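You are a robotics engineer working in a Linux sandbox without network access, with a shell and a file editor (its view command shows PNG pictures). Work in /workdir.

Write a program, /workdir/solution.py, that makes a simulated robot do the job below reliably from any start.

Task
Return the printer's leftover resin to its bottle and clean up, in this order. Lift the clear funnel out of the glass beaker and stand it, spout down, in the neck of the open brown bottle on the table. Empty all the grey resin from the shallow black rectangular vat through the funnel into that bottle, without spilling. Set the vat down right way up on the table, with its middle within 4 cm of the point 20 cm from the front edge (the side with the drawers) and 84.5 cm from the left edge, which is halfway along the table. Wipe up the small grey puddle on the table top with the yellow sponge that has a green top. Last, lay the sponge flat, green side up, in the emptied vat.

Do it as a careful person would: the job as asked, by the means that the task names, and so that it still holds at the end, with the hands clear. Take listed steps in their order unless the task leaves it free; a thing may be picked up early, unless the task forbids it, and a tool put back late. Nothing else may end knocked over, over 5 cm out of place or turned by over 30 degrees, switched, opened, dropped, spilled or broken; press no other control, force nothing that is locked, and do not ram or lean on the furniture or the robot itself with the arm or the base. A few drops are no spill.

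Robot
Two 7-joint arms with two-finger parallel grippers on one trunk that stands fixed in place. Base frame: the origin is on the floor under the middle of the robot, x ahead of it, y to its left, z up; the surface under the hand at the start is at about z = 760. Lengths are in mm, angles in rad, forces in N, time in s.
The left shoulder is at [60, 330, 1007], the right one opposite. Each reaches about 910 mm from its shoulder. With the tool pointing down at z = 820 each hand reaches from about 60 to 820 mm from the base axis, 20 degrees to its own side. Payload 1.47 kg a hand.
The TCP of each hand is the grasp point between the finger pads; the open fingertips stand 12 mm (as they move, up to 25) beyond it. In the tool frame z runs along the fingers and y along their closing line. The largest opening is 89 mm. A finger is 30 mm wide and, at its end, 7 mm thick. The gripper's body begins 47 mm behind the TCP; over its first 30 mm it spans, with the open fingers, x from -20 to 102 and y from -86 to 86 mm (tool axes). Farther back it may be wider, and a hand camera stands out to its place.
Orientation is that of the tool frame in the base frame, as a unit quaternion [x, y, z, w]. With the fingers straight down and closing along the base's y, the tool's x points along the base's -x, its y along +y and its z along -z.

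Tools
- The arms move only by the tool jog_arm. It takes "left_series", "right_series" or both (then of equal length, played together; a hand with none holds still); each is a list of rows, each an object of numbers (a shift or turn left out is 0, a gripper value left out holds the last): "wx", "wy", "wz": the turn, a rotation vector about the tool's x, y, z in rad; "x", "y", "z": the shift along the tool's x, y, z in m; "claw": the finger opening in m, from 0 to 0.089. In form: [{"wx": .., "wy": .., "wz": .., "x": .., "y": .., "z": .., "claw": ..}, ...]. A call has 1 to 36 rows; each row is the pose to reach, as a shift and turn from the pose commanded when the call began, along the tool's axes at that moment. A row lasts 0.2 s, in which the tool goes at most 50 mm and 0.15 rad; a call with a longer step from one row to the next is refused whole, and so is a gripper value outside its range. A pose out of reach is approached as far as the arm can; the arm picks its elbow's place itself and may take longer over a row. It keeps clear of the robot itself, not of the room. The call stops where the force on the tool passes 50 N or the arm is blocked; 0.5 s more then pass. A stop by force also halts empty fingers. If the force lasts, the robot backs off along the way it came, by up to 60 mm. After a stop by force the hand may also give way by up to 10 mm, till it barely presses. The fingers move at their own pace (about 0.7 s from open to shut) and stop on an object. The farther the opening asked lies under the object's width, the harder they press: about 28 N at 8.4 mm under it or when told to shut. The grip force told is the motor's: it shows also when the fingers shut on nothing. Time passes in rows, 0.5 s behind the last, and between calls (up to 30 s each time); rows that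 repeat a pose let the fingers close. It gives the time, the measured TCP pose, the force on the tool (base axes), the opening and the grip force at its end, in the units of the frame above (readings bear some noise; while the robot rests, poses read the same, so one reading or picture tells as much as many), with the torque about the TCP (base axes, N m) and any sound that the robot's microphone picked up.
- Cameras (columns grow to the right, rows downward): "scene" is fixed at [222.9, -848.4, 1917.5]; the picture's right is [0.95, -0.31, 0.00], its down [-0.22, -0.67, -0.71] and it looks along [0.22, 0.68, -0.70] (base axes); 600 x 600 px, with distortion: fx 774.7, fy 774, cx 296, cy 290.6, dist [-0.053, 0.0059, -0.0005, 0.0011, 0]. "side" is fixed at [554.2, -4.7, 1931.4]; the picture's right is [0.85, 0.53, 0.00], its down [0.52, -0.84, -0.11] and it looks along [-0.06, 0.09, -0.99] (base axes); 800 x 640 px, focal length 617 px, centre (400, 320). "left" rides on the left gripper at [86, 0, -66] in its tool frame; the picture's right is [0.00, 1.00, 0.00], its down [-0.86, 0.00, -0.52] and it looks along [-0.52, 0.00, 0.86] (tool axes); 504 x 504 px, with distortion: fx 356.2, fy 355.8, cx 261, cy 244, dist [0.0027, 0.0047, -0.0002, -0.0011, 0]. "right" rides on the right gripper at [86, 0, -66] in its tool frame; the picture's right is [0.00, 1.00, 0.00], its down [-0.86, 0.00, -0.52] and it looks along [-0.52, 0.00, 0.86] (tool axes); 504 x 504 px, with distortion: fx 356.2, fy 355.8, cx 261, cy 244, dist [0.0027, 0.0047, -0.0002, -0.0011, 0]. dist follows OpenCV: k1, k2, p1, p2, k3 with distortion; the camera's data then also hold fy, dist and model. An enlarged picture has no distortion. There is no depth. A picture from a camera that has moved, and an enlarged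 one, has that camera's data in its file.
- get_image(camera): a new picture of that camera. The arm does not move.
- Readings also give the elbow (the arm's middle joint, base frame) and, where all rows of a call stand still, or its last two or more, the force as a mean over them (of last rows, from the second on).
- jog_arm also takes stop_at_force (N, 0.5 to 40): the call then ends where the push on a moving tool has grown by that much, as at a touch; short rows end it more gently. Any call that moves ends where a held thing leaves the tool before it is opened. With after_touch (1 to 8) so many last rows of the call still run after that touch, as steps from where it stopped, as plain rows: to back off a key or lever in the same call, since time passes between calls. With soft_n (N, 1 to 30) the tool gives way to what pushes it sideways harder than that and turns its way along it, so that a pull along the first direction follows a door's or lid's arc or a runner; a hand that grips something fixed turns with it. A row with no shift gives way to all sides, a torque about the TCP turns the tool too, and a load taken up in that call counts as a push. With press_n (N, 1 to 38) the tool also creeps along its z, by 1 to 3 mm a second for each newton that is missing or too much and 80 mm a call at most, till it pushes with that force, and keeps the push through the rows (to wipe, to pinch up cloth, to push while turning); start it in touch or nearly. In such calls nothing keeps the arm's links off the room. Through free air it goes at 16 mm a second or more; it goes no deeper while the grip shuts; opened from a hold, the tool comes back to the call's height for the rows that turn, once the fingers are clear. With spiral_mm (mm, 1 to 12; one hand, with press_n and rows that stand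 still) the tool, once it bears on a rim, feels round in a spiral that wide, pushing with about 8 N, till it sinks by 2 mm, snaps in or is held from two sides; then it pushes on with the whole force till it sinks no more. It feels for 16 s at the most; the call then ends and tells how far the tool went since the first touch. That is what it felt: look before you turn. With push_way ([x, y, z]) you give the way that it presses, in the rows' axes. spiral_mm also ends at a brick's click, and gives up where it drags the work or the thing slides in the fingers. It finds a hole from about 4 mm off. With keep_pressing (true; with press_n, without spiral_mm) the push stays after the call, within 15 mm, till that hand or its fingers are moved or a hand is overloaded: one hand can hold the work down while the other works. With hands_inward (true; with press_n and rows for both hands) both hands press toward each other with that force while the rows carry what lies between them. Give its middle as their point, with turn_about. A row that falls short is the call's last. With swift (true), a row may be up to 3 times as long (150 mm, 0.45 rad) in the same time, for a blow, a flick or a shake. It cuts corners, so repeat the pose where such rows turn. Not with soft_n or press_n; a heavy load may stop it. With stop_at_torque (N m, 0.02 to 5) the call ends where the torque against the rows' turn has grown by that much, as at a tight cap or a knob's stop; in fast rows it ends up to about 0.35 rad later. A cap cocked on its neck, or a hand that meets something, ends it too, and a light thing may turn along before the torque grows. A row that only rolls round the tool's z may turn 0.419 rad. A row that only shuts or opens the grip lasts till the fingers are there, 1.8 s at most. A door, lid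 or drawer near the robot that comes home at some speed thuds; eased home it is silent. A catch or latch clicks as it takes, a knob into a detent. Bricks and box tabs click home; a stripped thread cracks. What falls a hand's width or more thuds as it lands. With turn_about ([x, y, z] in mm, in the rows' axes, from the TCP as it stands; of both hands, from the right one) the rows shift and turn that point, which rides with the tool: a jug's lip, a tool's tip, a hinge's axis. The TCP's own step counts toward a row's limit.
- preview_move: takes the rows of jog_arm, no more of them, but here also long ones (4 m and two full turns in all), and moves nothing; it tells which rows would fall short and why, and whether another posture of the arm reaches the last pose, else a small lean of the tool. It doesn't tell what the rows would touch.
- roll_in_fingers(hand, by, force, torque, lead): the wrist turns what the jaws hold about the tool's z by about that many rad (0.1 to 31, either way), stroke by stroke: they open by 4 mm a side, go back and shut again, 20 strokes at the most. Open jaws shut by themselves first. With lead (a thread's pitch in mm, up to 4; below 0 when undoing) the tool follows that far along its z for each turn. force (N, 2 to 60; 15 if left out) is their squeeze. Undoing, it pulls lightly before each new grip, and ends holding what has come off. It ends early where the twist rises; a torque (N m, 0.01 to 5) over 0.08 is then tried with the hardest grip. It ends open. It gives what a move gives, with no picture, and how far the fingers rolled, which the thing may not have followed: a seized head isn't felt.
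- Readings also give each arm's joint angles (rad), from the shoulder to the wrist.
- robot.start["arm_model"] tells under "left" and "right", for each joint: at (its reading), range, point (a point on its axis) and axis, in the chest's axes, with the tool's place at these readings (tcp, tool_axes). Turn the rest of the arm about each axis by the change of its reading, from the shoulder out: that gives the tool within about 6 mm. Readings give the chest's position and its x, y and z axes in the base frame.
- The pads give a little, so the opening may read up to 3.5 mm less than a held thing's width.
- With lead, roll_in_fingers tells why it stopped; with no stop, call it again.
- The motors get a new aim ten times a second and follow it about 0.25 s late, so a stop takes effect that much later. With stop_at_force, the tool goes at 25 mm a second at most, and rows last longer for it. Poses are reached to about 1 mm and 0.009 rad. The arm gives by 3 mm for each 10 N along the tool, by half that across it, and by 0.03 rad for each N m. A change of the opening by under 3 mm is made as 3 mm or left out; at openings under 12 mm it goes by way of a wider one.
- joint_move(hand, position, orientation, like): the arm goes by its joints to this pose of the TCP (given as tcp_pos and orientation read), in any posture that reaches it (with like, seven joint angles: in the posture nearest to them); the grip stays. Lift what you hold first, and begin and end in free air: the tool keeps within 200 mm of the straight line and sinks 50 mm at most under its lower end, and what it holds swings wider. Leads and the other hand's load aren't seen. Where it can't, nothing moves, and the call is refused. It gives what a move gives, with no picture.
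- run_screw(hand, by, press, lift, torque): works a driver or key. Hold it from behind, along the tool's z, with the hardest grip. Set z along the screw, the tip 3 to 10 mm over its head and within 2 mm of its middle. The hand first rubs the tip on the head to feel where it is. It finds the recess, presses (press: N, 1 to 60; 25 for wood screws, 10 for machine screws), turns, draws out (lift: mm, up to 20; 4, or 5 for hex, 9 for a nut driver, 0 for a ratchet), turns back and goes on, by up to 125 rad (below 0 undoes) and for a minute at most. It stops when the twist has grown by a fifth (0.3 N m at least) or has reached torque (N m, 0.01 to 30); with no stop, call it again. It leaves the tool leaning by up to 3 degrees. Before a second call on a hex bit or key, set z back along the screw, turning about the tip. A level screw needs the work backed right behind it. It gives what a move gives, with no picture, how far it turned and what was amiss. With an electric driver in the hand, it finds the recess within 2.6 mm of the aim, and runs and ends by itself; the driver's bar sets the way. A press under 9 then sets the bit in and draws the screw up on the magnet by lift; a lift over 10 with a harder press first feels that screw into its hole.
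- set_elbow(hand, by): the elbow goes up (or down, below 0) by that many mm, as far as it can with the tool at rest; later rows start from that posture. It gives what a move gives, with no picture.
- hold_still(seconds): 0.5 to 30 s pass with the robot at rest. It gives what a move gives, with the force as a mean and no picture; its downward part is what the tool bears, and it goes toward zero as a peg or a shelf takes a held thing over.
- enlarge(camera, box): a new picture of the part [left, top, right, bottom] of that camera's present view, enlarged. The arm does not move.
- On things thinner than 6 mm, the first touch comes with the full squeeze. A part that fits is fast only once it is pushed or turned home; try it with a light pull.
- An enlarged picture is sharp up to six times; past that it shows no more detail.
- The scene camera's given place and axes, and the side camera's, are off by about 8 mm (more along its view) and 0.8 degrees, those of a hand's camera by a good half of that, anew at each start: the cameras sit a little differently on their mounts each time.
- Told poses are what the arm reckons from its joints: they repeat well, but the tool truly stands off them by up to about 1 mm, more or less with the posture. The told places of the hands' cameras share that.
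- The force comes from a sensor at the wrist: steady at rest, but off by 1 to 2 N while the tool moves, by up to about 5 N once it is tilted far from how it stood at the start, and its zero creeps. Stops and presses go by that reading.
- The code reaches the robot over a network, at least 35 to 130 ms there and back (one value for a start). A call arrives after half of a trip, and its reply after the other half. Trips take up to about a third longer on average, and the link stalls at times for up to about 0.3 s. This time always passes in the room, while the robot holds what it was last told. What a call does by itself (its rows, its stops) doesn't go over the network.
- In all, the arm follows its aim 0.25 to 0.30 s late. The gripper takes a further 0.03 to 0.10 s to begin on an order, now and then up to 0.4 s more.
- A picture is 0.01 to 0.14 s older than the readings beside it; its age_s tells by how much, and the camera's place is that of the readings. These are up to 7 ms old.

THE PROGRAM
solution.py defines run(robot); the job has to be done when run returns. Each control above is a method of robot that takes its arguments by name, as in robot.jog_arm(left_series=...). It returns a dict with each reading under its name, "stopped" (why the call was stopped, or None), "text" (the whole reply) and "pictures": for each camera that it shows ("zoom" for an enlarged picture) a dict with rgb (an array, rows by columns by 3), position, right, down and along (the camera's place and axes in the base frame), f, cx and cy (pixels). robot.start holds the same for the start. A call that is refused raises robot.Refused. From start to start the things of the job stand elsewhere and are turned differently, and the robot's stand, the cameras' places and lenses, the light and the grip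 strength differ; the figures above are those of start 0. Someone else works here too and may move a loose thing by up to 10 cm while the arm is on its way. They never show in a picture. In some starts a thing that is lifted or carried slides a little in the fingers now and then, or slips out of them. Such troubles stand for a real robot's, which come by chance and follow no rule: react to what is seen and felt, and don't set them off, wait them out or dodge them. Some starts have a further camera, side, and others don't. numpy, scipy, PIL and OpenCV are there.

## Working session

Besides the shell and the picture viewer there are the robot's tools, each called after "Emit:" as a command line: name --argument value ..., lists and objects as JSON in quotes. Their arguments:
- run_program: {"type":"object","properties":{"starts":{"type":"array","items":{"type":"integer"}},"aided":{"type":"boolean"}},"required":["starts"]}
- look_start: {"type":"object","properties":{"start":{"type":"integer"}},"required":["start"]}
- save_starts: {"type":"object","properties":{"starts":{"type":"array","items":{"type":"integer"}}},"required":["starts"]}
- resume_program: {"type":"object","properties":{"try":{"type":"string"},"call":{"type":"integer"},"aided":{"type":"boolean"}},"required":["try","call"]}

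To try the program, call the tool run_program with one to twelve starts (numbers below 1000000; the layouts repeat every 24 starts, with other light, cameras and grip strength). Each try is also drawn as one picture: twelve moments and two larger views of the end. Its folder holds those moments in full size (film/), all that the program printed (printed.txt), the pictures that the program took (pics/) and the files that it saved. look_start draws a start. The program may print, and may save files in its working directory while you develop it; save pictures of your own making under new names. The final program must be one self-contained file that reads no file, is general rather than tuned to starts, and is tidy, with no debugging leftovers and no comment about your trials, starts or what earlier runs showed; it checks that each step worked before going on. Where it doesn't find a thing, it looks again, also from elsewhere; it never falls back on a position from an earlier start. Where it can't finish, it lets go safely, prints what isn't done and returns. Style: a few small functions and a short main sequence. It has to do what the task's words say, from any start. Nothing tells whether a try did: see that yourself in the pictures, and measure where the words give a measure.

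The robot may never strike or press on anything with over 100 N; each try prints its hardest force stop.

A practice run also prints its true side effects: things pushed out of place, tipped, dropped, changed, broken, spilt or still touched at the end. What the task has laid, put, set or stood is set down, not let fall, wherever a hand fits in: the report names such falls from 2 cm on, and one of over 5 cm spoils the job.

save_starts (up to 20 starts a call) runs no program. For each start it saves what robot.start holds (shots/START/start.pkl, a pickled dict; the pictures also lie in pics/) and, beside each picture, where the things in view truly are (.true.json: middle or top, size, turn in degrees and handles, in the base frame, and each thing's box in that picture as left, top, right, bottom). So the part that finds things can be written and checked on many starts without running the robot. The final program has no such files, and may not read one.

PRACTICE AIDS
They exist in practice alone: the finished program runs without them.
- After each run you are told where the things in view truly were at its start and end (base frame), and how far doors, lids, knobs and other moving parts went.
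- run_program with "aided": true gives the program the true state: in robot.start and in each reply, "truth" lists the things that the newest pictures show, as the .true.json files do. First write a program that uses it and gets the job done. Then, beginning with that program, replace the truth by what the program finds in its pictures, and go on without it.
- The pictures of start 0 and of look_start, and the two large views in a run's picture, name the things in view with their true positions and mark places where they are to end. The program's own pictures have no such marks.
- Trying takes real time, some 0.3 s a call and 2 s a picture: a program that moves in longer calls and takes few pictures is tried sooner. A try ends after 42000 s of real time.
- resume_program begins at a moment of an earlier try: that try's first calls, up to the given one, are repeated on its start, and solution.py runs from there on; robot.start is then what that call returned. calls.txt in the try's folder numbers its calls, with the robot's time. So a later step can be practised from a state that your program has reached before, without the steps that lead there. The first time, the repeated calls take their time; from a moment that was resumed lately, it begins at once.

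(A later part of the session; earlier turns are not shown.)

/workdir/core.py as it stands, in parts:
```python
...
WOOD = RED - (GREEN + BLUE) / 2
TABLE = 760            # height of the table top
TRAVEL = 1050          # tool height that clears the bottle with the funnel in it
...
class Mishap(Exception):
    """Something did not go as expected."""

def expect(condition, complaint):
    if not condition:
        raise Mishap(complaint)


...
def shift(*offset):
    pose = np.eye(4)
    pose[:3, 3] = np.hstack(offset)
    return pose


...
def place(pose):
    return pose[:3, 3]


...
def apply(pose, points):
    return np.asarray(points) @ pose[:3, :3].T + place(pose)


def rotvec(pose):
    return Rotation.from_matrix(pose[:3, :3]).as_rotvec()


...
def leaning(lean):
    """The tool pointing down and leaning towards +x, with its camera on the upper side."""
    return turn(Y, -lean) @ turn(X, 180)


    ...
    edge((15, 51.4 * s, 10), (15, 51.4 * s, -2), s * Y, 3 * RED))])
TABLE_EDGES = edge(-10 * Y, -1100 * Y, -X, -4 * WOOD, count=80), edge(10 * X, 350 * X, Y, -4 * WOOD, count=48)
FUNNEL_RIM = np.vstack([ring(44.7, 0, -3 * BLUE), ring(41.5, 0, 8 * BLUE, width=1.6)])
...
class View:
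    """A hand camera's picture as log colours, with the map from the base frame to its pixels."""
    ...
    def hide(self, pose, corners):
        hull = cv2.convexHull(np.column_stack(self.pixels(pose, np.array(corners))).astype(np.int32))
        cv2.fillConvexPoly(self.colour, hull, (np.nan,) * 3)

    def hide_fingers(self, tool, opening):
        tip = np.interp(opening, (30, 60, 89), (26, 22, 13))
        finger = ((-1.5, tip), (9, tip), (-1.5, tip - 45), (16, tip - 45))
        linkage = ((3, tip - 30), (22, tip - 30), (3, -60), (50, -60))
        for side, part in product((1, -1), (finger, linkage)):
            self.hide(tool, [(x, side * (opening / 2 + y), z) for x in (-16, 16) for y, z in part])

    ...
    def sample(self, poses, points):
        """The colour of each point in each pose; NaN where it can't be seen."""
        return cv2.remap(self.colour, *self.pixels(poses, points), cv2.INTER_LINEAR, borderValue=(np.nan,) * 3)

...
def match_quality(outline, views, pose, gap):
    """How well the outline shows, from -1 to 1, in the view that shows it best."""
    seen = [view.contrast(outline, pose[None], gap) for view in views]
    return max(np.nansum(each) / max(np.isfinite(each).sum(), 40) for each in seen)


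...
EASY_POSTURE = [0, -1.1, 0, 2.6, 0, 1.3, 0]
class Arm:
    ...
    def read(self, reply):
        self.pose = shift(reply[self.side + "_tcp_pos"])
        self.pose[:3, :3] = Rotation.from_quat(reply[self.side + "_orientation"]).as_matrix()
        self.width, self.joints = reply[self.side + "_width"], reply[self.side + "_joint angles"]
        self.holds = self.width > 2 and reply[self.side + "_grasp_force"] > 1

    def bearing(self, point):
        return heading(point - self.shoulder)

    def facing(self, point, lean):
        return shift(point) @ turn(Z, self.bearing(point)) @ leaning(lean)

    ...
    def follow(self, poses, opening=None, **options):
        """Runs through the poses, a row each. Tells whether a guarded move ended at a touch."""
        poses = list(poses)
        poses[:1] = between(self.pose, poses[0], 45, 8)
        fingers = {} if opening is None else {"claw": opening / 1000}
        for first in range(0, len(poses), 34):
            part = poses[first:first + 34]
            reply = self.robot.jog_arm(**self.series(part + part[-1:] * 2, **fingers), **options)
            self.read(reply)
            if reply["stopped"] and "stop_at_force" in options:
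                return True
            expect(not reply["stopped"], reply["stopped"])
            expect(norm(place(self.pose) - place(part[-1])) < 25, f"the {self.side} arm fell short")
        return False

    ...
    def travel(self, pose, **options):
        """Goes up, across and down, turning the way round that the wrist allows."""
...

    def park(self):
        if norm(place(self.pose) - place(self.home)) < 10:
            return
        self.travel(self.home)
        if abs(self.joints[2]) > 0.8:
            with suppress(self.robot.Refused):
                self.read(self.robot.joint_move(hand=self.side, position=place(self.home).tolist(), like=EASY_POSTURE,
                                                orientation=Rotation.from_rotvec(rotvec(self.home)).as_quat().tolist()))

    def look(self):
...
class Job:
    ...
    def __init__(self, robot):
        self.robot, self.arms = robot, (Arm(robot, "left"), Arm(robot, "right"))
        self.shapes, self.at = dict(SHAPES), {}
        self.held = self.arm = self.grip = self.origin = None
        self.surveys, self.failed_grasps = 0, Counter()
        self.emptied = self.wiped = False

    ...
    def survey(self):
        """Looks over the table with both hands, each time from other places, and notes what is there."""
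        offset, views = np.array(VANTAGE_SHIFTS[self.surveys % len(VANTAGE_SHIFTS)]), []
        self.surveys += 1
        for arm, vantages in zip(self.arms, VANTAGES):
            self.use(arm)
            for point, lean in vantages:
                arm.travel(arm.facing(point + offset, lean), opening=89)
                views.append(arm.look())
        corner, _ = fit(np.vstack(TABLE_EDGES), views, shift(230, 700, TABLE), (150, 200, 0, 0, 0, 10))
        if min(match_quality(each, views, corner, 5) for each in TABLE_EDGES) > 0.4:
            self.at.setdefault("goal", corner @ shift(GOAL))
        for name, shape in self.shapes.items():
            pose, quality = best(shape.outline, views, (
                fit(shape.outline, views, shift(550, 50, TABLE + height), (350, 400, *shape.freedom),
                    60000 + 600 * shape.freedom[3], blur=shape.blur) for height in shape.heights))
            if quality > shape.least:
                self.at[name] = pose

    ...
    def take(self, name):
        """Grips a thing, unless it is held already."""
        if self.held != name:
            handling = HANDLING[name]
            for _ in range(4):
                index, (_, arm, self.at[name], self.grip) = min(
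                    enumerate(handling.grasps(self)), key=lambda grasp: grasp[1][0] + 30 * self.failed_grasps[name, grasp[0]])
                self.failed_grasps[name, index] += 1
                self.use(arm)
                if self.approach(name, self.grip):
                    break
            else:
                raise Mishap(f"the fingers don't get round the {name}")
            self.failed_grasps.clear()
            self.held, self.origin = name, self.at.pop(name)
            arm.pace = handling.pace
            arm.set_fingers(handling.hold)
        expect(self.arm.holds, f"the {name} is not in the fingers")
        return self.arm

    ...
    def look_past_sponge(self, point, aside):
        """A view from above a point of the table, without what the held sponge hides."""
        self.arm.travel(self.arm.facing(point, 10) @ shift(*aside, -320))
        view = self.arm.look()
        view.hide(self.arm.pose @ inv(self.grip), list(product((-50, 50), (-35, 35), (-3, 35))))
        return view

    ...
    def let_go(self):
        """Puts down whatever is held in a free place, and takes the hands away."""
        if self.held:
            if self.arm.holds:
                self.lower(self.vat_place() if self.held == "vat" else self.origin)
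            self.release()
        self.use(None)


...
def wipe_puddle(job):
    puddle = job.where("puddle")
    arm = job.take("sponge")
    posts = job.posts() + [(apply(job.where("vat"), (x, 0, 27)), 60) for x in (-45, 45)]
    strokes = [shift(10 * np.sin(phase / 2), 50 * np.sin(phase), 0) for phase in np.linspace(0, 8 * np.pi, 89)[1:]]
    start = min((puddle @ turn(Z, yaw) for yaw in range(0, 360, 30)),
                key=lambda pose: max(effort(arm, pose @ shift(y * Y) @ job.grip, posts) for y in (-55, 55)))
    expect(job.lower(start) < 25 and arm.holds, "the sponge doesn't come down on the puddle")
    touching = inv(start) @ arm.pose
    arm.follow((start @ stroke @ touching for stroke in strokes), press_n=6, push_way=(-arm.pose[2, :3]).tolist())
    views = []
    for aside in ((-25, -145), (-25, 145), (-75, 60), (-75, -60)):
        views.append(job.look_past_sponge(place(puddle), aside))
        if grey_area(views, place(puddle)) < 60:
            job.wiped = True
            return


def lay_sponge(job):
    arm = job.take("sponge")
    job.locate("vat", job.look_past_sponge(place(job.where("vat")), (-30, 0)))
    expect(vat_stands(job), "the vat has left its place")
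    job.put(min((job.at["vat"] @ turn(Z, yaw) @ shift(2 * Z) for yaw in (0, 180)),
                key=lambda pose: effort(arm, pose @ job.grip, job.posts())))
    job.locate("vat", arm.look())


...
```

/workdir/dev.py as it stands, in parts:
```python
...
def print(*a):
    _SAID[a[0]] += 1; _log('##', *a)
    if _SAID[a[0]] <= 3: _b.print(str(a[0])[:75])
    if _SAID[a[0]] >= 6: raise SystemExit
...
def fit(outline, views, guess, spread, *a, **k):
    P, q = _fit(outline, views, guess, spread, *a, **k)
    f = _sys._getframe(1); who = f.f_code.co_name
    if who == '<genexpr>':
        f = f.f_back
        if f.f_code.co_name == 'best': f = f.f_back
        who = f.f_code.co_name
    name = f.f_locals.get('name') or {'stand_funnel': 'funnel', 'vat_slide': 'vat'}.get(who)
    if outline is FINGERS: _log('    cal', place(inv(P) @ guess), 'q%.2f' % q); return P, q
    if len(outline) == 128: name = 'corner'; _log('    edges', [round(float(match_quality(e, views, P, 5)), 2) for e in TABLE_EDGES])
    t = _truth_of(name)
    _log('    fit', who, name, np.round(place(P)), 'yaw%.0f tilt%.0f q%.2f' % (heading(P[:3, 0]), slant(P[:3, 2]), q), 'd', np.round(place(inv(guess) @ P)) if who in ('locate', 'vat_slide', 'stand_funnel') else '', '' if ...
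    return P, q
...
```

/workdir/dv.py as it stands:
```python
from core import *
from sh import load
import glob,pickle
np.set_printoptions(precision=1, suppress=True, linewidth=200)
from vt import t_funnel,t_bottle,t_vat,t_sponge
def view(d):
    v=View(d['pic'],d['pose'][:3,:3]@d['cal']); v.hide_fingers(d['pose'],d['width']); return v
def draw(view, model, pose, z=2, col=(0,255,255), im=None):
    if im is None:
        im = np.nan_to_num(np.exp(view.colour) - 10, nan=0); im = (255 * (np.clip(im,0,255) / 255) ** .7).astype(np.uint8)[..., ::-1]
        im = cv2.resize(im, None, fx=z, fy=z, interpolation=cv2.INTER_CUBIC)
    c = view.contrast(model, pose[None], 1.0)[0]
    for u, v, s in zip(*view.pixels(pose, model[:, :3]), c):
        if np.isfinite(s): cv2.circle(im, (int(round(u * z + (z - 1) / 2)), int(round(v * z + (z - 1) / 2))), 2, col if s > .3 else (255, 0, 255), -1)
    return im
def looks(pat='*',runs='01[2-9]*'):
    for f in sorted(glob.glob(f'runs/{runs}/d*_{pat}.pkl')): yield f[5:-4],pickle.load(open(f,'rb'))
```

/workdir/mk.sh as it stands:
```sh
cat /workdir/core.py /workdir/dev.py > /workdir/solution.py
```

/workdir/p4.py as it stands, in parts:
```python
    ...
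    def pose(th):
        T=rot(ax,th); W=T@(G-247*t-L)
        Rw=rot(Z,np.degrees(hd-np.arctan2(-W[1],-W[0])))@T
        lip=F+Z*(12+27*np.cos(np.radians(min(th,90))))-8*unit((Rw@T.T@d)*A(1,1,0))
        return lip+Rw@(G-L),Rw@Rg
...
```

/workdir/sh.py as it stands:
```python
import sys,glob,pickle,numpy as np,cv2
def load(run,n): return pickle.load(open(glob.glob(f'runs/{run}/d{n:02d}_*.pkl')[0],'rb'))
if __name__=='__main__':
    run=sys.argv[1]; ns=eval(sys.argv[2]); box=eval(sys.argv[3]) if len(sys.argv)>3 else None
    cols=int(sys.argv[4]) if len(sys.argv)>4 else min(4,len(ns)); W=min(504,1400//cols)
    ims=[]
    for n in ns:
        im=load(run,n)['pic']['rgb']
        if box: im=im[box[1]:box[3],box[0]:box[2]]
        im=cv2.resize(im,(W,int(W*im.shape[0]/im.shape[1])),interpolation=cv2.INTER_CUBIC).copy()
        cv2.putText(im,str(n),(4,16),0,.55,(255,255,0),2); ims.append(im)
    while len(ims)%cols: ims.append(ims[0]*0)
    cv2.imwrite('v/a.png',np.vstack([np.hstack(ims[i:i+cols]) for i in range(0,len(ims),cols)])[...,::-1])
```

```bash
cd /workdir && grep -n 'preview\|joint_move' runs/01[5-7]*/calls.txt | cut -c1-120 | grep joint_move | wc -l; grep -h 'joint_move' runs/01[5-7]*/calls.txt | head -3 | cut -c1-250;  grep -v '^  [lr] ' runs/017_start55/log.txt | cut -c1-150 | sed -n '38,100p' | grep -v 'cal \['; ls *.py
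```

```text
7
302 1160.3 s joint_move
110 356.2 s joint_move
162 472.5 s joint_move
    fit locate vat [ 495. -199.  760.] yaw-136 tilt0 q0.69 d [3. 1. 0.] ERR [0. 2. 0.]
look 14 approach 
    fit locate vat [ 496. -199.  760.] yaw-136 tilt0 q0.64 d [-0.  0.  0.] ERR [1. 2. 0.]
look 15 check_vat_grip res[ 493 -200  892] t1
    fit vat_slide vat [ 495. -198.  880.] yaw-136 tilt1 q0.90 d [1. 1. 0.] ERR [2. 2. 1.]
look 16 check_vat_grip res[ 385 -143 1020] t1
    fit vat_slide vat [ 385. -142. 1008.] yaw-18 tilt1 q0.87 d [ 1.  2. -3.] ERR [0. 1. 1.]
look 17 check_vat_grip res[ 580  290 1012] t5
    fit vat_slide vat [ 579.  291. 1001.] yaw-18 tilt5 q0.69 d [ 0.  1. -9.] ERR [-1.  1.  3.]
## Looking again: the vat has slid in the fingers
look 18 survey res[ 386 -142  773] t0
look 19 survey 
look 20 survey 
look 21 survey 
look 22 survey 
    edges [0.42, 0.94]
    fit survey corner [188. 704. 760.] yaw-0 tilt0 q0.76 d  
    fit survey funnel [700.  83. 872.] yaw-0 tilt10 q0.48 d  ERR [  89.  -75. -105.]
    fit survey funnel [610. 155. 977.] yaw0 tilt2 q0.89 d  ERR [-0. -2.  0.]
    fit survey bottle [580.  85. 928.] yaw0 tilt0 q0.34 d  ERR [-30. -73.   0.]
    fit survey vat [ 387. -144.  760.] yaw-28 tilt0 q0.64 d  ERR [ 1. -2.  0.]
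    fit survey sponge [458.  29. 762.] yaw-81 tilt0 q0.91 d  ERR [-1. -1.  2.]
    fit survey puddle [358.  54. 760.] yaw0 tilt0 q0.83 d  
look 23 approach 
    fit locate vat [ 385. -144.  760.] yaw-28 tilt0 q0.76 d [-2. -2.  0.] ERR [-1. -2.  0.]
look 24 approach 
    fit locate vat [ 386. -142.  760.] yaw-28 tilt0 q0.73 d [-1.  3.  0.] ERR [-0.  0.  0.]
look 25 approach 
    fit locate vat [ 387. -140.  760.] yaw-29 tilt0 q0.64 d [-0.  2.  0.] ERR [1. 2. 0.]
look 26 check_vat_grip res[ 385 -143  893] t1
    fit vat_slide vat [ 384. -142.  881.] yaw-28 tilt0 q0.87 d [-1. -1.  1.] ERR [-1.  1.  1.]
look 27 check_vat_grip res[ 383 -144 1022] t1
    fit vat_slide vat [ 383. -144. 1010.] yaw-18 tilt0 q0.88 d [-1. -1.  1.] ERR [-0.  0.  1.]
look 28 check_vat_grip res[ 508   64 1022] t1
    fit vat_slide vat [ 507.   64. 1010.] yaw-18 tilt0 q0.83 d [-1. -1.  0.] ERR [-1.  0.  1.]
    fit locate funnel [612. 157. 975.] yaw0 tilt1 q0.71 d [ 2.  1. -2.] ERR [ 1. -1. -2.]
look 29 empty_vat res[ 540   99 1025] t15
    fit vat_slide vat [ 538.   96. 1014.] yaw5 tilt15 q0.88 d [-1. -1. -3.] ERR [-2. -3.  2.]
look 30 empty_vat res[ 585   78 1045] t29
    fit vat_slide vat [ 585.   72. 1035.] yaw36 tilt30 q0.64 d [-0. -2. -3.] ERR [ 0. -6.  3.]
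look 31 empty_vat res[ 613   89 1060] t44
    fit vat_slide vat [ 617.   81. 1053.] yaw55 tilt45 q0.66 d [-0. -2. -3.] ERR [ 4. -8.  6.]
look 32 empty_vat res[ 615  112 1075] t64
    fit vat_slide vat [ 622.  104. 1071.] yaw58 tilt65 q0.73 d [-1. -2. -3.] ERR [ 7. -8.  9.]
look 33 empty_vat res[ 596  139 1078] t87
    fit vat_slide vat [ 605.  130. 1079.] yaw46 tilt88 q0.79 d [-0. -2. -3.] ERR [ 9. -9. 15.]
look 34 drains 
look 35 drains 
look 36 drains 
look 37 drains 
look 38 drains 
## Looking again: stopped in row 11 (left hand): the held thing left the tool; the commanded pose is now the measured one
look 39 survey res[ 381 -146  773] t0
look 40 survey 
look 41 survey 
aided.py
base.py
core.py
core_016.py
dev.py
dump.py
dv.py
g.py
lg.py
m1.py
mont.py
p1.py
p2.py
p3.py
p4.py
p5.py
plan.py
reach.py
reg.py
rs.py
sh.py
slips.py
solution.py
t1.py
t10.py
t2.py
t3.py
t4.py
t5.py
t6.py
t7.py
t8.py
t9.py
tf.py
tools.py
ts.py
ts2.py
van.py
vis.py
vt.py
```

```bash
cd /workdir && cat > tf.py <<'E'
from dv import *
d=load('017_start41',31); pic=d['pic']; T0=d['pose']
grid = np.array([(x, y, 0) for x, y in product(range(-66, 67, 2), repeat=2) if np.hypot(x, y) < 65])
def vw(tool):
    M=tool@inv(T0); p=dict(pic); p['position']=apply(M,pic['position'])
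    for k in ('right','down','along'): p[k]=M[:3,:3]@pic[k]
    v=View(p); v.hide_fingers(tool,45); return v
C=shift(400,50,760)
for dist,asides in ((380,((-35,-130),(-105,130),(-35,130),(-105,-130))),(380,((-45,-130),(-100,130),(-45,130),(-100,-130))),(380,((-50,-100),(-110,100),(-30,100),(-90,-100)))):
  print(dist,asides)
  for l in (0,20,35,45,-20):
    o=''
    for a in (0,-20,20):
        G=shift(a,0,15+15*np.sin(np.radians(abs(l))))@leaning(l)@shift(-23*Z); seen=np.zeros(len(grid),int); r=[]
        for s in asides:
            tool=C@leaning(10)@shift(*s,-dist); v=vw(tool); v.hide(tool@inv(G),list(product((-50,50),(-35,35),(-3,35))))
            seen+=np.isfinite(v.sample(C[None],grid)[0][:,0]); r.append(int(4*(seen==0).sum()))
        o+='  %s twice-missing %d'%(r,4*(seen<2).sum())
    print(l,o)
E
python tf.py; for r in runs/01[5-7]_start*; do grep -m1 edges $r/log.txt; done | sort | tr -d '\n' | sed 's/    edges//g'; echo; grep -h -B1 '^look.*survey' runs/01[67]*/log.txt | grep -o 'q\[.*\] *' | python -c "
import sys,numpy as np
q=np.array([[float(x) for x in l.split('[')[1].split(']')[0].split()] for l in sys.stdin]); print(q.min(0),q.max(0))"; grep -n 'left the tool' -B4 -A3 runs/017_start55/log.txt | cut -c1-200
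```

```text
380 ((-35, -130), (-105, 130), (-35, 130), (-105, -130))
0   [0, 0, 0, 0] twice-missing 0  [3948, 0, 0, 0] twice-missing 0  [0, 0, 0, 0] twice-missing 0
20   [0, 0, 0, 0] twice-missing 0  [3280, 0, 0, 0] twice-missing 0  [0, 0, 0, 0] twice-missing 0
35   [0, 0, 0, 0] twice-missing 0  [1364, 0, 0, 0] twice-missing 0  [0, 0, 0, 0] twice-missing 0
45   [0, 0, 0, 0] twice-missing 0  [248, 0, 0, 0] twice-missing 0  [0, 0, 0, 0] twice-missing 0
-20   [0, 0, 0, 0] twice-missing 0  [4576, 0, 0, 0] twice-missing 0  [0, 0, 0, 0] twice-missing 0
380 ((-45, -130), (-100, 130), (-45, 130), (-100, -130))
0   [0, 0, 0, 0] twice-missing 0  [2832, 0, 0, 0] twice-missing 0  [0, 0, 0, 0] twice-missing 0
20   [0, 0, 0, 0] twice-missing 0  [2376, 0, 0, 0] twice-missing 0  [0, 0, 0, 0] twice-missing 0
35   [0, 0, 0, 0] twice-missing 0  [796, 0, 0, 0] twice-missing 0  [0, 0, 0, 0] twice-missing 0
45   [0, 0, 0, 0] twice-missing 0  [28, 0, 0, 0] twice-missing 0  [0, 0, 0, 0] twice-missing 0
-20   [0, 0, 0, 0] twice-missing 0  [3388, 0, 0, 0] twice-missing 0  [0, 0, 0, 0] twice-missing 0
380 ((-50, -100), (-110, 100), (-30, 100), (-90, -100))
0   [120, 120, 0, 0] twice-missing 120  [2824, 120, 0, 0] twice-missing 120  [120, 120, 0, 0] twice-missing 120
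20   [120, 120, 0, 0] twice-missing 120  [2648, 120, 0, 0] twice-missing 120  [120, 120, 0, 0] twice-missing 120
35   [120, 120, 0, 0] twice-missing 120  [1112, 120, 0, 0] twice-missing 120  [120, 120, 0, 0] twice-missing 120
45   [120, 120, 0, 0] twice-missing 120  [164, 120, 0, 0] twice-missing 120  [120, 120, 0, 0] twice-missing 120
-20   [120, 120, 0, 0] twice-missing 120  [3104, 120, 0, 0] twice-missing 120  [120, 120, 0, 0] twice-missing 120
 [0.44, 0.93] [0.45, 0.94] [0.46, 0.94] [0.53, 0.93] [0.53, 0.93] [0.54, 0.93] [0.54, 0.93] [0.55, 0.92] [0.56, 0.91] [0.56, 0.92] [0.56, 0.93] [0.59, 0.93] [0.6, 0.93] [0.65, 0.91] [0.65, 0.92] [0.65, 0.92] [0.67, 0.92] [0.68, 0.92]
[-0.6 -1.4 -0.6  2.3 -0.9  0.2 -0.7] [ 1.4 -0.4  0.7  2.8  0.9  1.3  0.7]
159-look 37 drains 
160-look 38 drains 
161-  l 373.1 [ 524  184 1049] w8.0 g28.0 F[ 0.2  0.1 -2.8] q[ 0.2 -0.3  0.1  2.3  0.   0.6 -0. ] 
162-  l 380.9 [396 -93 997] w8.0 g28.5 F[-0.1  0.3 -2.7] q[ 0.3 -0.1  0.7  2.2 -0.3  0.5  0.7] 
163:  l 383.6 [396 -94 886] w0.0 g22.5 F[0.3 0.1 0.2] q[ 0.3  0.2  0.6  2.3 -0.9  0.4  1.2] ['heard: thud', 'stopped in row 11 (left hand): the held thing left the tool; the commanded pose is now the 
164:## Looking again: stopped in row 11 (left hand): the held thing left the tool; the commanded pose is now the measured one
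165-  l 385.3 [396 -94 886] w28.1 g0.0 F[0.  0.3 0.7] q[ 0.3  0.2  0.6  2.3 -0.9  0.4  1.2] 
166-  l 387.1 [392 -91 896] w28.1 g0.0 F[0.  0.  0.5] q[ 0.3  0.1  0.6  2.3 -0.8  0.4  1.1] 
167-  l 388.6 [392 -91 896] w42.2 g0.0 F[-0.1  0.2  0.4] q[ 0.3  0.1  0.6  2.3 -0.8  0.4  1.1] 
```

```bash
cd /workdir && grep -m1 -H edges runs/01[5-7]_start*/log.txt | sort -k3 | head -4; cat > tf.py <<'E'
from dv import *
import sys
ims=[]
for run in sys.argv[1:]:
    ds=[load(run,n) for n in range(1,6)]; vs=[view(d) for d in ds]
    ol=np.vstack(TABLE_EDGES); P,q=fit(ol,vs,shift(230,700,TABLE),(150,200,0,0,0,10))
    print(run,place(P),ds[0]['truth'].get('table top',{}).get('top'),[[round(float(match_quality(TABLE_EDGES[0],[v],P,g)),2) for v in vs] for g in (2,5,10)])
    ims.append(np.hstack([cv2.resize(draw(v,ol,P,1),(350,350)) for v in vs[1:]]))
cv2.imwrite('v/a.png',np.vstack(ims))
E
python tf.py $(grep -m1 -H edges runs/01[5-7]_start*/log.txt | sort -k3 | head -3 | cut -d/ -f2)
```

```text
runs/017_start63/log.txt:    edges [0.44, 0.93]
runs/017_start64/log.txt:    edges [0.45, 0.94]
runs/017_start66/log.txt:    edges [0.46, 0.94]
runs/016_start27/log.txt:    edges [0.53, 0.93]
017_start63 [233.5 709.3 760. ] [632.0, -137.0, 760.0] [[0.0, 0.4, 0.36, 0.24, 0.43], [0.0, 0.44, 0.44, 0.27, 0.37], [0.0, 0.4, 0.45, 0.24, 0.27]]
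017_start64 [230.1 703.8 760. ] [632.0, -137.0, 760.0] [[0.0, 0.37, 0.44, 0.06, 0.33], [0.0, 0.4, 0.45, 0.17, 0.35], [0.0, 0.38, 0.42, 0.24, 0.29]]
017_start66 [233.4 706.4 760. ] [632.0, -137.0, 760.0] [[0.0, 0.42, 0.47, 0.24, 0.43], [0.0, 0.46, 0.45, 0.26, 0.3], [0.0, 0.39, 0.42, 0.14, 0.25]]
```

View /workdir/v/a.png

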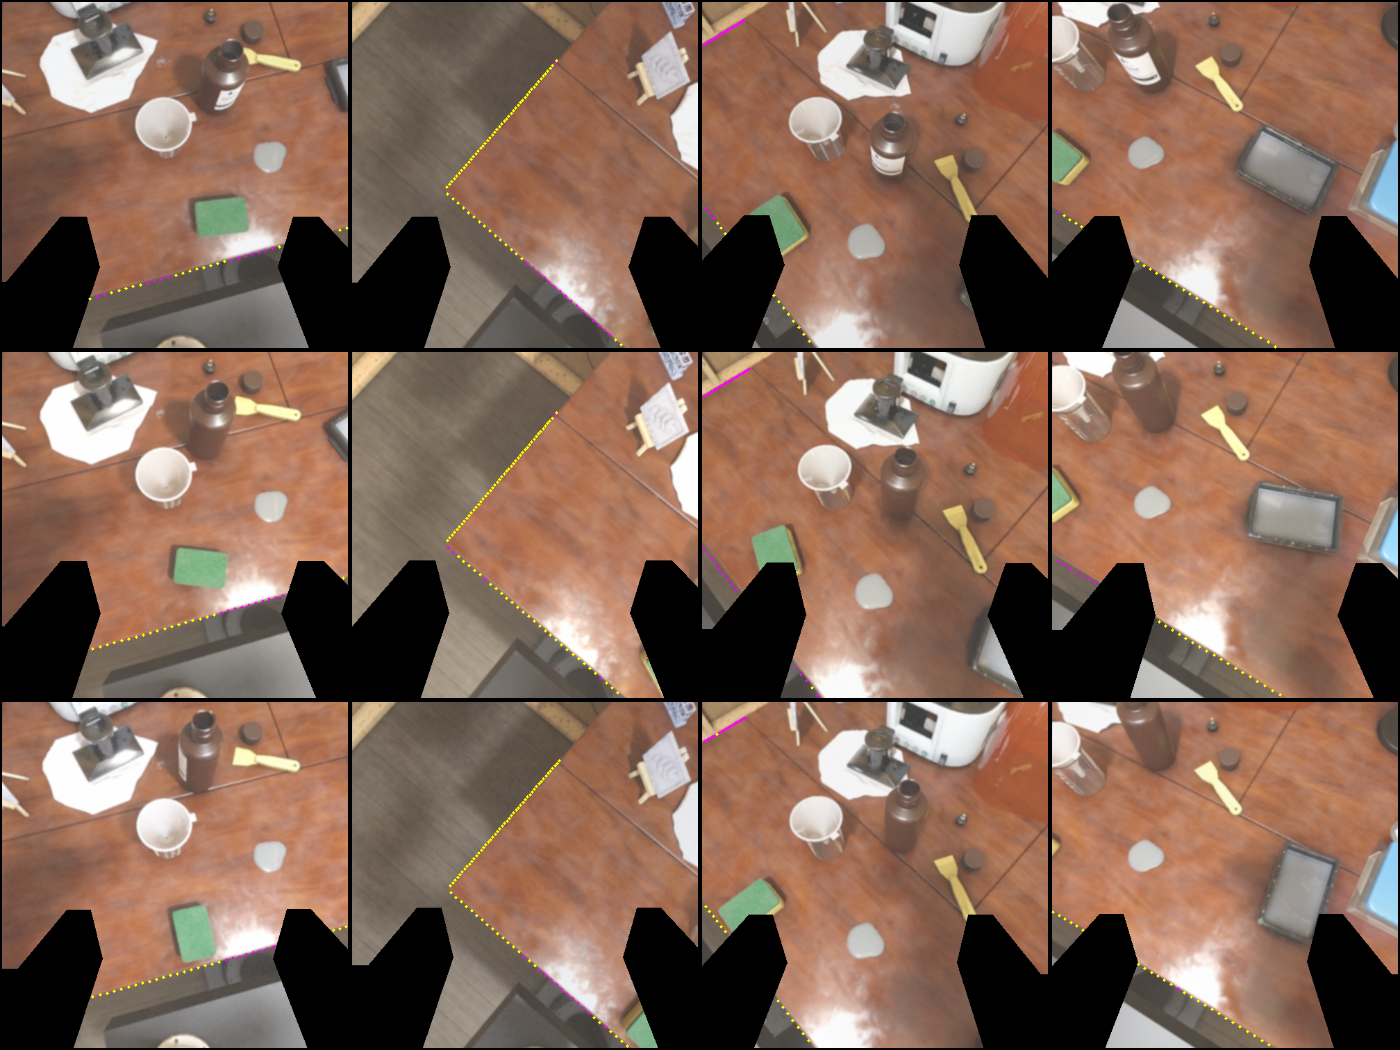

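```bash
cd /workdir && python - <<'E'
s=open('core.py').read()
def rep(a,b):
    global s
    assert s.count(a)==1,a
    s=s.replace(a,b)
rep("-4 * WOOD, count=80)","-4 * WOOD, count=130)")
rep('''def expect(condition, complaint):
    if not condition:
        raise Mishap(complaint)
''','''class FellShort(Mishap):
    """An arm did not get to its pose."""


def expect(condition, complaint, kind=Mishap):
    if not condition:
        raise kind(complaint)
''')
rep('''            expect(norm(place(self.pose) - place(part[-1])) < 25, f"the {self.side} arm fell short")
''','''            expect(self.is_at(part[-1]), f"the {self.side} arm fell short", FellShort)
''')
rep('''    def bearing(self, point):
''','''    def is_at(self, pose):
        return norm(place(self.pose) - place(pose)) < 25

    def bearing(self, point):
''')
rep('''    def park(self):
        if norm(place(self.pose) - place(self.home)) < 10:
            return
        self.travel(self.home)
        if abs(self.joints[2]) > 0.8:
            with suppress(self.robot.Refused):
                self.read(self.robot.joint_move(hand=self.side, position=place(self.home).tolist(), like=EASY_POSTURE,
                                                orientation=Rotation.from_rotvec(rotvec(self.home)).as_quat().tolist()))
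''','''    def hover(self, pose, swivel=1.5, **options):
        """Travels to a pose high over the table. An arm that winds up on the way unwinds by its joints."""
        with suppress(FellShort):
            self.travel(pose, **options)
        wound = not self.is_at(pose) or self.joints[5] < 0 or abs(self.joints[2]) > swivel
        if wound and self.pose[2, 3] > TRAVEL - 20:
            with suppress(self.robot.Refused):
                self.read(self.robot.joint_move(hand=self.side, position=place(pose).tolist(), like=EASY_POSTURE,
                                                orientation=Rotation.from_rotvec(rotvec(pose)).as_quat().tolist()))
        expect(self.is_at(pose), f"the {self.side} arm is stuck")

    def park(self):
        if not self.is_at(self.home):
            self.hover(self.home, 0.8)
''')
rep("arm.travel(arm.facing(point + offset, lean), opening=89)","arm.hover(arm.facing(point + offset, lean), opening=89)")
rep("self.arm.travel(self.arm.facing(point, 10) @ shift(*aside, -320))","self.arm.hover(self.arm.facing(point, 10) @ shift(*aside, -380))")
rep("((-25, -145), (-25, 145), (-75, 60), (-75, -60))","((-40, -130), (-100, 130), (-40, 130), (-100, -130))")
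rep("(-30, 0))","(-45, 0))")
rep('''            self.failed_grasps.clear()
''','')
s=s.replace("failed_grasps","tried")
rep('''        if self.held:
            if self.arm.holds:
''','''        if self.held:
            if self.arm.holds and self.held == "sponge":
                self.arm.hover(self.arm.home)
            if self.arm.holds:
''')
open('core.py','w').write(s)
s=open('dev.py').read()
s=s.replace("len(outline) == 128","len(outline) == 178")
open('dev.py','w').write(s)
E
sh mk.sh; sed -n '/def take/,/return self.arm/p' core.py; grep -n 'jog_arm\|get_image' runs/017_start67/calls.txt | tail -32 | head -12
```

```text
    def take(self, name):
        """Grips a thing, unless it is held already."""
        if self.held != name:
            handling = HANDLING[name]
            for _ in range(4):
                index, (_, arm, self.at[name], self.grip) = min(
                    enumerate(handling.grasps(self)), key=lambda grasp: grasp[1][0] + 30 * self.tried[name, grasp[0]])
                self.tried[name, index] += 1
                self.use(arm)
                if self.approach(name, self.grip):
                    break
            else:
                raise Mishap(f"the fingers don't get round the {name}")
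            self.held, self.origin = name, self.at.pop(name)
            arm.pace = handling.pace
            arm.set_fingers(handling.hold)
        expect(self.arm.holds, f"the {name} is not in the fingers")
        return self.arm
71:71 235.2 s get_image
72:72 243.0 s jog_arm
73:73 250.8 s jog_arm
74:74 256.1 s jog_arm
75:75 259.3 s jog_arm
76:76 263.9 s jog_arm
77:77 265.5 s jog_arm
78:78 267.1 s jog_arm
79:79 268.5 s jog_arm
80:80 270.7 s jog_arm
81:81 270.8 s get_image
82:82 276.4 s jog_arm
```

```bash
cd /workdir && grep -H '^look [0-9]* \(approach\|survey\|stand_funnel\).*\[' runs/01[2-7]*/log.txt | grep -v 'look [1-5] survey' | grep -v 'stand_funnel fun\[[^]]*\] t[0-9]*$' | cut -c6-150 | awk -F: '{c[$1]++; if(c[$1]<4) print}'; python - <<'E'
import glob,pickle,numpy as np,re,collections
for run in sorted(glob.glob('runs/01[5-7]_start*')):
    first={};mv={}
    for f in sorted(glob.glob(run+'/d*.pkl'),key=lambda f:int(re.search(r'/d(\d+)_',f)[1]))[:45]:
        for k,t in pickle.load(open(f,'rb'))['truth'].items():
            if 'centre' not in t or k in('funnel','resin vat','sponge'): continue
            c=np.array(t['centre']); first.setdefault(k,c); d=np.linalg.norm(c-first[k])
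            if d>4: mv[k]=round(max(mv.get(k,0),d))
    if mv: print(run,mv)
E
```

```text
013_start2/log.txt:look 34 approach fun[660 217 934] t1 gre[660 222 844] t0
013_start3/log.txt:look 15 survey fun[439 245 831] t0
013_start5/log.txt:look 17 survey res[ 487 -140  773] t0
013_start6/log.txt:look 23 survey res[434 -87 773] t0
013_start6/log.txt:look 35 survey res[433 -88 773] t0
013_start6/log.txt:look 47 survey res[434 -87 773] t0
013_start8/log.txt:look 22 survey res[ 436 -137  773] t0
013_start8/log.txt:look 30 survey res[ 440 -146  773] t0
013_start8/log.txt:look 38 survey res[ 442 -153  773] t0
015_start26/log.txt:look 16 survey res[437 -87 773] t0
015_start30/log.txt:look 17 survey res[434 -84 773] t0
016_start41/log.txt:look 34 survey spo[554 139 776] tNone
016_start41/log.txt:look 43 survey spo[553 139 776] tNone
016_start41/log.txt:look 52 survey spo[551 139 776] tNone
016_start47/log.txt:look 18 survey res[436 -92 773] t0
017_start55/log.txt:look 18 survey res[ 386 -142  773] t0
017_start55/log.txt:look 39 survey res[ 381 -146  773] t0
runs/016_start1 {'lamp swing arm': 46, 'table lamp': 41}
```

Emit:
run_program --starts '[67,41,91,92,74,82,86,76]' --aided true

```text
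start 67: the program ran to its end; ended at 361 s after 111 calls; force stops 0; side effects: none; picture: runs/018_start67/film.png
truly, at the start (base frame, mm): funnel middle [540.0, 195.0, 831.0], turned -90.0 degrees; resin vat middle [575.0, -270.0, 773.0], turned 92.0 degrees; grey resin bottle middle [723.0, 47.0, 844.0], turned 178.0 degrees; table top top [682.0, -187.0, 760.0], turned -90.0 degrees; sponge middle [570.0, 80.0, 776.0]; vat top [575.0, -270.0, 764.0], turned 92.0 degrees
truly, at the end (base frame, mm): funnel middle [722.0, 42.0, 933.0], turned -93.0 degrees; resin vat middle [487.0, -185.0, 773.0], turned 154.0 degrees; grey resin bottle middle [722.0, 47.0, 844.0], turned 178.0 degrees; table top top [682.0, -187.0, 760.0], turned -90.0 degrees; sponge middle [494.0, -184.0, 778.0]; vat top [487.0, -185.0, 764.0], turned 154.0 degrees; wash tub lid middle [615.0, -462.0, 852.0], turned -90.0 degrees
truly, parts that move: left table drawer slides from 0 (shut) to 330 (open) mm: 0 at the start, 0 to 0 on the way, 0 at the end; easel back leg turns from 0 (shut) to 34 (open) degrees: -0 at the start, -0 to -0 on the way, -0 at the end; printer power switch slides from 0 (shut) to 9 (open) mm: -0 at the start, -0 to -0 on the way, -0 at the end; printer print button slides from 0 (shut) to 2 (open) mm: -0 at the start, -0 to -0 on the way, -0 at the end; printer clean button slides from 0 (shut) to 2 (open) mm: -0 at the start, -0 to -0 on the way, -0 at the end; middle table drawer slides from 0 (shut) to 330 (open) mm: 0 at the start, 0 to 0 on the way, 0 at the end; spray trigger turns from 0 (shut) to 26 (open) degrees: -0 at the start, -0 to -0 on the way, -0 at the end; lamp swing arm turns from 0 (shut) to 80 (open) degrees: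 80 at the start, 80 to 80 on the way, 80 at the end
Done.

start 41: the program ran to its end; ended at 407 s after 122 calls; force stops 0; side effects: none; picture: runs/018_start41/film.png
truly, at the start (base frame, mm): funnel middle [490.0, 246.0, 831.0], turned -90.0 degrees; resin vat middle [513.0, -183.0, 773.0], turned 175.0 degrees; grey resin bottle middle [669.0, 134.0, 844.0], turned -180.0 degrees; table top top [633.0, -136.0, 760.0], turned -90.0 degrees; sponge middle [556.0, 140.0, 776.0]; vat top [513.0, -183.0, 764.0], turned 175.0 degrees
truly, at the end (base frame, mm): funnel middle [669.0, 130.0, 933.0], turned -90.0 degrees; resin vat middle [435.0, -138.0, 773.0], turned 155.0 degrees; grey resin bottle middle [669.0, 134.0, 844.0], turned -180.0 degrees; table top top [633.0, -136.0, 760.0], turned -90.0 degrees; sponge middle [433.0, -137.0, 778.0]; vat top [435.0, -138.0, 764.0], turned 155.0 degrees; wash tub lid middle [565.0, -412.0, 852.0], turned -90.0 degrees; alcohol wash tub middle [565.0, -412.0, 802.0], turned -90.0 degrees; lab beaker middle [488.0, 252.0, 807.0], turned -90.0 degrees; printed plaque middle [653.0, 541.0, 844.0], turned -121.0 degrees
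truly, parts that move: lamp swing arm turns from 0 (shut) to 80 (open) degrees: 80 at the start, 80 to 80 on the way, 80 at the end; easel back leg turns from 0 (shut) to 34 (open) degrees: -0 at the start, -0 to -0 on the way, -0 at the end; right vat clamp turns from 0 (shut) to 90 (open) degrees: 0 at the start, 0 to 0 on the way, 0 at the end; printer power switch slides from 0 (shut) to 9 (open) mm: -0 at the start, -0 to -0 on the way, -0 at the end; printer print button slides from 0 (shut) to 2 (open) mm: -0 at the start, -0 to -0 on the way, -0 at the end; printer clean button slides from 0 (shut) to 2 (open) mm: -0 at the start, -0 to -0 on the way, -0 at the end; spray trigger turns from 0 (shut) to 26 (open) degrees: -0 at the start, -0 to -0 on the way, -0 at the end; printer home button slides from 0 (shut) to 2 (open) mm: -0 at the start, -0 to -0 on the way, -0 at the end
Looking again: the sponge is not to be seen where it should be
Done.

start 91: the program ran to its end; ended at 364 s after 111 calls; force stops 0; side effects: none; picture: runs/018_start91/film.png
truly, at the start (base frame, mm): funnel middle [540.0, 196.0, 831.0], turned -90.0 degrees; resin vat middle [575.0, -270.0, 773.0], turned 92.0 degrees; grey resin bottle middle [723.0, 47.0, 844.0], turned 178.0 degrees; table top top [683.0, -186.0, 760.0], turned -90.0 degrees; sponge middle [570.0, 80.0, 776.0]; vat top [575.0, -270.0, 764.0], turned 92.0 degrees
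truly, at the end (base frame, mm): funnel middle [722.0, 43.0, 934.0], turned -104.0 degrees; resin vat middle [491.0, -192.0, 773.0], turned 154.0 degrees; grey resin bottle middle [723.0, 47.0, 844.0], turned 178.0 degrees; table top top [683.0, -186.0, 760.0], turned -90.0 degrees; sponge middle [492.0, -195.0, 778.0]; vat top [491.0, -192.0, 764.0], turned 154.0 degrees; wash tub lid middle [615.0, -462.0, 852.0], turned -90.0 degrees
truly, parts that move: printer clean button slides from 0 (shut) to 2 (open) mm: -0 at the start, -0 to -0 on the way, -0 at the end; printer print button slides from 0 (shut) to 2 (open) mm: -0 at the start, -0 to -0 on the way, -0 at the end; printer power switch slides from 0 (shut) to 9 (open) mm: -0 at the start, -0 to -0 on the way, -0 at the end; middle table drawer slides from 0 (shut) to 330 (open) mm: 0 at the start, 0 to 0 on the way, 0 at the end; spray trigger turns from 0 (shut) to 26 (open) degrees: -0 at the start, -0 to -0 on the way, -0 at the end; lamp swing arm turns from 0 (shut) to 80 (open) degrees: 80 at the start, 80 to 80 on the way, 80 at the end; right vat clamp turns from 0 (shut) to 90 (open) degrees: 0 at the start, 0 to 0 on the way, 0 at the end
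Done.

start 92: the program ran to its end; ended at 361 s after 110 calls; force stops 0; side effects: none; picture: runs/018_start92/film.png
truly, at the start (base frame, mm): funnel middle [490.0, 195.0, 831.0], turned -90.0 degrees; resin bottle top [641.0, 80.0, 764.0], turned 162.0 degrees; resin vat middle [468.0, -203.0, 773.0], turned 101.0 degrees; grey resin bottle middle [641.0, 80.0, 844.0], turned 162.0 degrees; table top top [632.0, -187.0, 760.0], turned -90.0 degrees; sponge middle [520.0, 80.0, 776.0]; vat top [468.0, -203.0, 764.0], turned 101.0 degrees
truly, at the end (base frame, mm): funnel middle [640.0, 76.0, 933.0], turned -108.0 degrees; resin vat middle [435.0, -188.0, 773.0], turned 153.0 degrees; grey resin bottle middle [641.0, 80.0, 844.0], turned 162.0 degrees; table top top [632.0, -187.0, 760.0], turned -90.0 degrees; sponge middle [441.0, -191.0, 778.0]; vat top [435.0, -188.0, 764.0], turned 153.0 degrees; wash tub lid middle [565.0, -462.0, 852.0], turned -90.0 degrees; alcohol wash tub middle [565.0, -462.0, 802.0], turned -90.0 degrees; spray trigger middle [671.0, -416.0, 924.0], turned to -0.0 degrees (shut 0.0, open 26.0)
truly, parts that move: spray trigger turns from 0 (shut) to 26 (open) degrees: -0 at the start, -0 to -0 on the way, -0 at the end; easel back leg turns from 0 (shut) to 34 (open) degrees: -0 at the start, -0 to -0 on the way, -0 at the end; right vat clamp turns from 0 (shut) to 90 (open) degrees: 0 at the start, 0 to 0 on the way, 0 at the end; printer power switch slides from 0 (shut) to 9 (open) mm: -0 at the start, -0 to -0 on the way, -0 at the end; printer print button slides from 0 (shut) to 2 (open) mm: -0 at the start, -0 to -0 on the way, -0 at the end; middle table drawer slides from 0 (shut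) to 330 (open) mm: 0 at the start, 0 to 0 on the way, 0 at the end; lamp swing arm turns from 0 (shut) to 80 (open) degrees: 80 at the start, 80 to 80 on the way, 80 at the end; printer clean button slides from 0 (shut) to 2 (open) mm: -0 at the start, -0 to -0 on the way, -0 at the end
Done.

start 74: the program ran to its end; ended at 355 s after 110 calls; force stops 0; side effects: none; picture: runs/018_start74/film.png
truly, at the start (base frame, mm): funnel middle [490.0, 295.0, 831.0], turned -90.0 degrees; resin bottle top [658.0, 220.0, 764.0], turned 98.0 degrees; resin vat middle [508.0, -155.0, 773.0], turned 108.0 degrees; grey resin bottle middle [658.0, 220.0, 844.0], turned 98.0 degrees; table top top [632.0, -87.0, 760.0], turned -90.0 degrees; sponge middle [520.0, 180.0, 776.0]; vat top [508.0, -155.0, 764.0], turned 108.0 degrees; lamp swing arm middle [732.0, -320.0, 1241.0], turned to 80.0 degrees (shut 0.0, open 80.0)
truly, at the end (base frame, mm): funnel middle [658.0, 215.0, 934.0], turned -94.0 degrees; resin vat middle [442.0, -89.0, 773.0], turned 156.0 degrees; grey resin bottle middle [658.0, 220.0, 844.0], turned 98.0 degrees; table top top [632.0, -87.0, 760.0], turned -90.0 degrees; sponge middle [446.0, -91.0, 778.0]; vat top [442.0, -89.0, 764.0], turned 156.0 degrees; wash tub lid middle [565.0, -362.0, 852.0], turned -90.0 degrees; lab beaker middle [490.0, 301.0, 807.0], turned -89.0 degrees; alcohol wash tub middle [565.0, -362.0, 802.0], turned -90.0 degrees; clean paper towel middle [585.0, -578.0, 760.0], its own corners [[486.0, -476.0, 760.0], [494.0, -686.0, 760.0], [683.0, -680.0, 760.0], [676.0, -470.0, 760.0]], 100% lying open
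truly, parts that move: lamp swing arm turns from 0 (shut) to 80 (open) degrees: 80 at the start, 80 to 80 on the way, 80 at the end; spray trigger turns from 0 (shut) to 26 (open) degrees: -0 at the start, -0 to -0 on the way, -0 at the end; easel back leg turns from 0 (shut) to 34 (open) degrees: -0 at the start, -0 to -0 on the way, -0 at the end; right vat clamp turns from 0 (shut) to 90 (open) degrees: 0 at the start, 0 to 0 on the way, 0 at the end; printer power switch slides from 0 (shut) to 9 (open) mm: -0 at the start, -0 to -0 on the way, -0 at the end; printer print button slides from 0 (shut) to 2 (open) mm: -0 at the start, -0 to -0 on the way, -0 at the end; printer clean button slides from 0 (shut) to 2 (open) mm: -0 at the start, -0 to -0 on the way, -0 at the end; printer home button slides from 0 (shut) to 2 (open) mm: -0 at the start, -0 to -0 on the way, -0 at the end
Done.

start 82: the program ran to its end; ended at 360 s after 112 calls; force stops 0; side effects: none; picture: runs/018_start82/film.png
truly, at the start (base frame, mm): funnel middle [540.0, 246.0, 831.0], turned -90.0 degrees; resin vat middle [576.0, -218.0, 773.0], turned 118.0 degrees; grey resin bottle middle [723.0, 97.0, 844.0], turned 178.0 degrees; table top top [683.0, -136.0, 760.0], turned -90.0 degrees; sponge middle [570.0, 130.0, 776.0]; vat top [576.0, -218.0, 764.0], turned 118.0 degrees
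truly, at the end (base frame, mm): funnel middle [722.0, 92.0, 933.0], turned -96.0 degrees; resin vat middle [486.0, -139.0, 773.0], turned 156.0 degrees; grey resin bottle middle [723.0, 97.0, 844.0], turned 178.0 degrees; table top top [683.0, -136.0, 760.0], turned -90.0 degrees; sponge middle [489.0, -141.0, 778.0]; vat top [486.0, -139.0, 764.0], turned 156.0 degrees; wash tub lid middle [615.0, -412.0, 852.0], turned -90.0 degrees
truly, parts that move: easel back leg turns from 0 (shut) to 34 (open) degrees: -0 at the start, -0 to -0 on the way, -0 at the end; right vat clamp turns from 0 (shut) to 90 (open) degrees: 0 at the start, 0 to 0 on the way, 0 at the end; printer power switch slides from 0 (shut) to 9 (open) mm: -0 at the start, -0 to -0 on the way, -0 at the end; printer print button slides from 0 (shut) to 2 (open) mm: -0 at the start, -0 to -0 on the way, -0 at the end; printer clean button slides from 0 (shut) to 2 (open) mm: -0 at the start, -0 to -0 on the way, -0 at the end; spray trigger turns from 0 (shut) to 26 (open) degrees: -0 at the start, -0 to -0 on the way, -0 at the end; lamp swing arm turns from 0 (shut) to 80 (open) degrees: 80 at the start, 80 to 80 on the way, 80 at the end
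Done.

start 86: the program ran to its end; ended at 356 s after 111 calls; force stops 0; side effects: none; picture: runs/018_start86/film.png
truly, at the start (base frame, mm): funnel middle [540.0, 245.0, 831.0], turned -90.0 degrees; resin vat middle [531.0, -209.0, 773.0], turned -149.0 degrees; grey resin bottle middle [723.0, 97.0, 844.0], turned 178.0 degrees; table top top [682.0, -137.0, 760.0], turned -90.0 degrees; sponge middle [618.0, 131.0, 776.0]; vat top [531.0, -209.0, 764.0], turned -149.0 degrees
truly, at the end (base frame, mm): funnel middle [722.0, 92.0, 934.0], turned -101.0 degrees; resin vat middle [485.0, -145.0, 773.0], turned 156.0 degrees; grey resin bottle middle [723.0, 97.0, 844.0], turned 178.0 degrees; table top top [682.0, -137.0, 760.0], turned -90.0 degrees; sponge middle [483.0, -142.0, 778.0]; vat top [485.0, -145.0, 764.0], turned 156.0 degrees; wash tub lid middle [615.0, -412.0, 852.0], turned -90.0 degrees
truly, parts that move: left table drawer slides from 0 (shut) to 330 (open) mm: 0 at the start, 0 to 0 on the way, 0 at the end; easel back leg turns from 0 (shut) to 34 (open) degrees: -0 at the start, -0 to -0 on the way, -0 at the end; printer power switch slides from 0 (shut) to 9 (open) mm: -0 at the start, -0 to -0 on the way, -0 at the end; printer print button slides from 0 (shut) to 2 (open) mm: -0 at the start, -0 to -0 on the way, -0 at the end; printer clean button slides from 0 (shut) to 2 (open) mm: -0 at the start, -0 to -0 on the way, -0 at the end; middle table drawer slides from 0 (shut) to 330 (open) mm: 0 at the start, 0 to 0 on the way, 0 at the end; spray trigger turns from 0 (shut) to 26 (open) degrees: -0 at the start, -0 to -0 on the way, -0 at the end
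Done.

start 76: the program ran to its end; ended at 362 s after 112 calls; force stops 0; side effects: none; picture: runs/018_start76/film.png
truly, at the start (base frame, mm): funnel middle [540.0, 296.0, 831.0], turned -90.0 degrees; resin bottle top [693.0, 205.0, 764.0], turned 31.0 degrees; resin vat middle [568.0, -165.0, 773.0], turned -159.0 degrees; grey resin bottle middle [693.0, 205.0, 844.0], turned 31.0 degrees; table top top [683.0, -86.0, 760.0], turned -90.0 degrees; sponge middle [431.0, 306.0, 776.0]; vat top [568.0, -165.0, 764.0], turned -159.0 degrees
truly, at the end (base frame, mm): funnel middle [692.0, 201.0, 934.0], turned -103.0 degrees; resin vat middle [484.0, -93.0, 773.0], turned 157.0 degrees; grey resin bottle middle [693.0, 205.0, 844.0], turned 31.0 degrees; table top top [683.0, -86.0, 760.0], turned -90.0 degrees; sponge middle [498.0, -96.0, 778.0]; vat top [484.0, -93.0, 764.0], turned 157.0 degrees; wash tub lid middle [615.0, -362.0, 852.0], turned -90.0 degrees; lab beaker middle [541.0, 301.0, 807.0], turned -93.0 degrees
truly, parts that move: spray trigger turns from 0 (shut) to 26 (open) degrees: -0 at the start, -0 to -0 on the way, -0 at the end; left table drawer slides from 0 (shut) to 330 (open) mm: 0 at the start, 0 to 0 on the way, 0 at the end; printer print button slides from 0 (shut) to 2 (open) mm: -0 at the start, -0 to -0 on the way, -0 at the end; printer clean button slides from 0 (shut) to 2 (open) mm: -0 at the start, -0 to -0 on the way, -0 at the end; printer power switch slides from 0 (shut) to 9 (open) mm: -0 at the start, -0 to -0 on the way, -0 at the end; printer carriage slides from -88 (shut) to 55 (open) mm: -0 at the start, -0 to -0 on the way, -0 at the end; right vat clamp turns from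 0 (shut) to 90 (open) degrees: 0 at the start, 0 to 0 on the way, 0 at the end; lamp swing arm turns from 0 (shut) to 80 (open) degrees: 80 at the start, 80 to 80 on the way, 80 at the end
Done.
```

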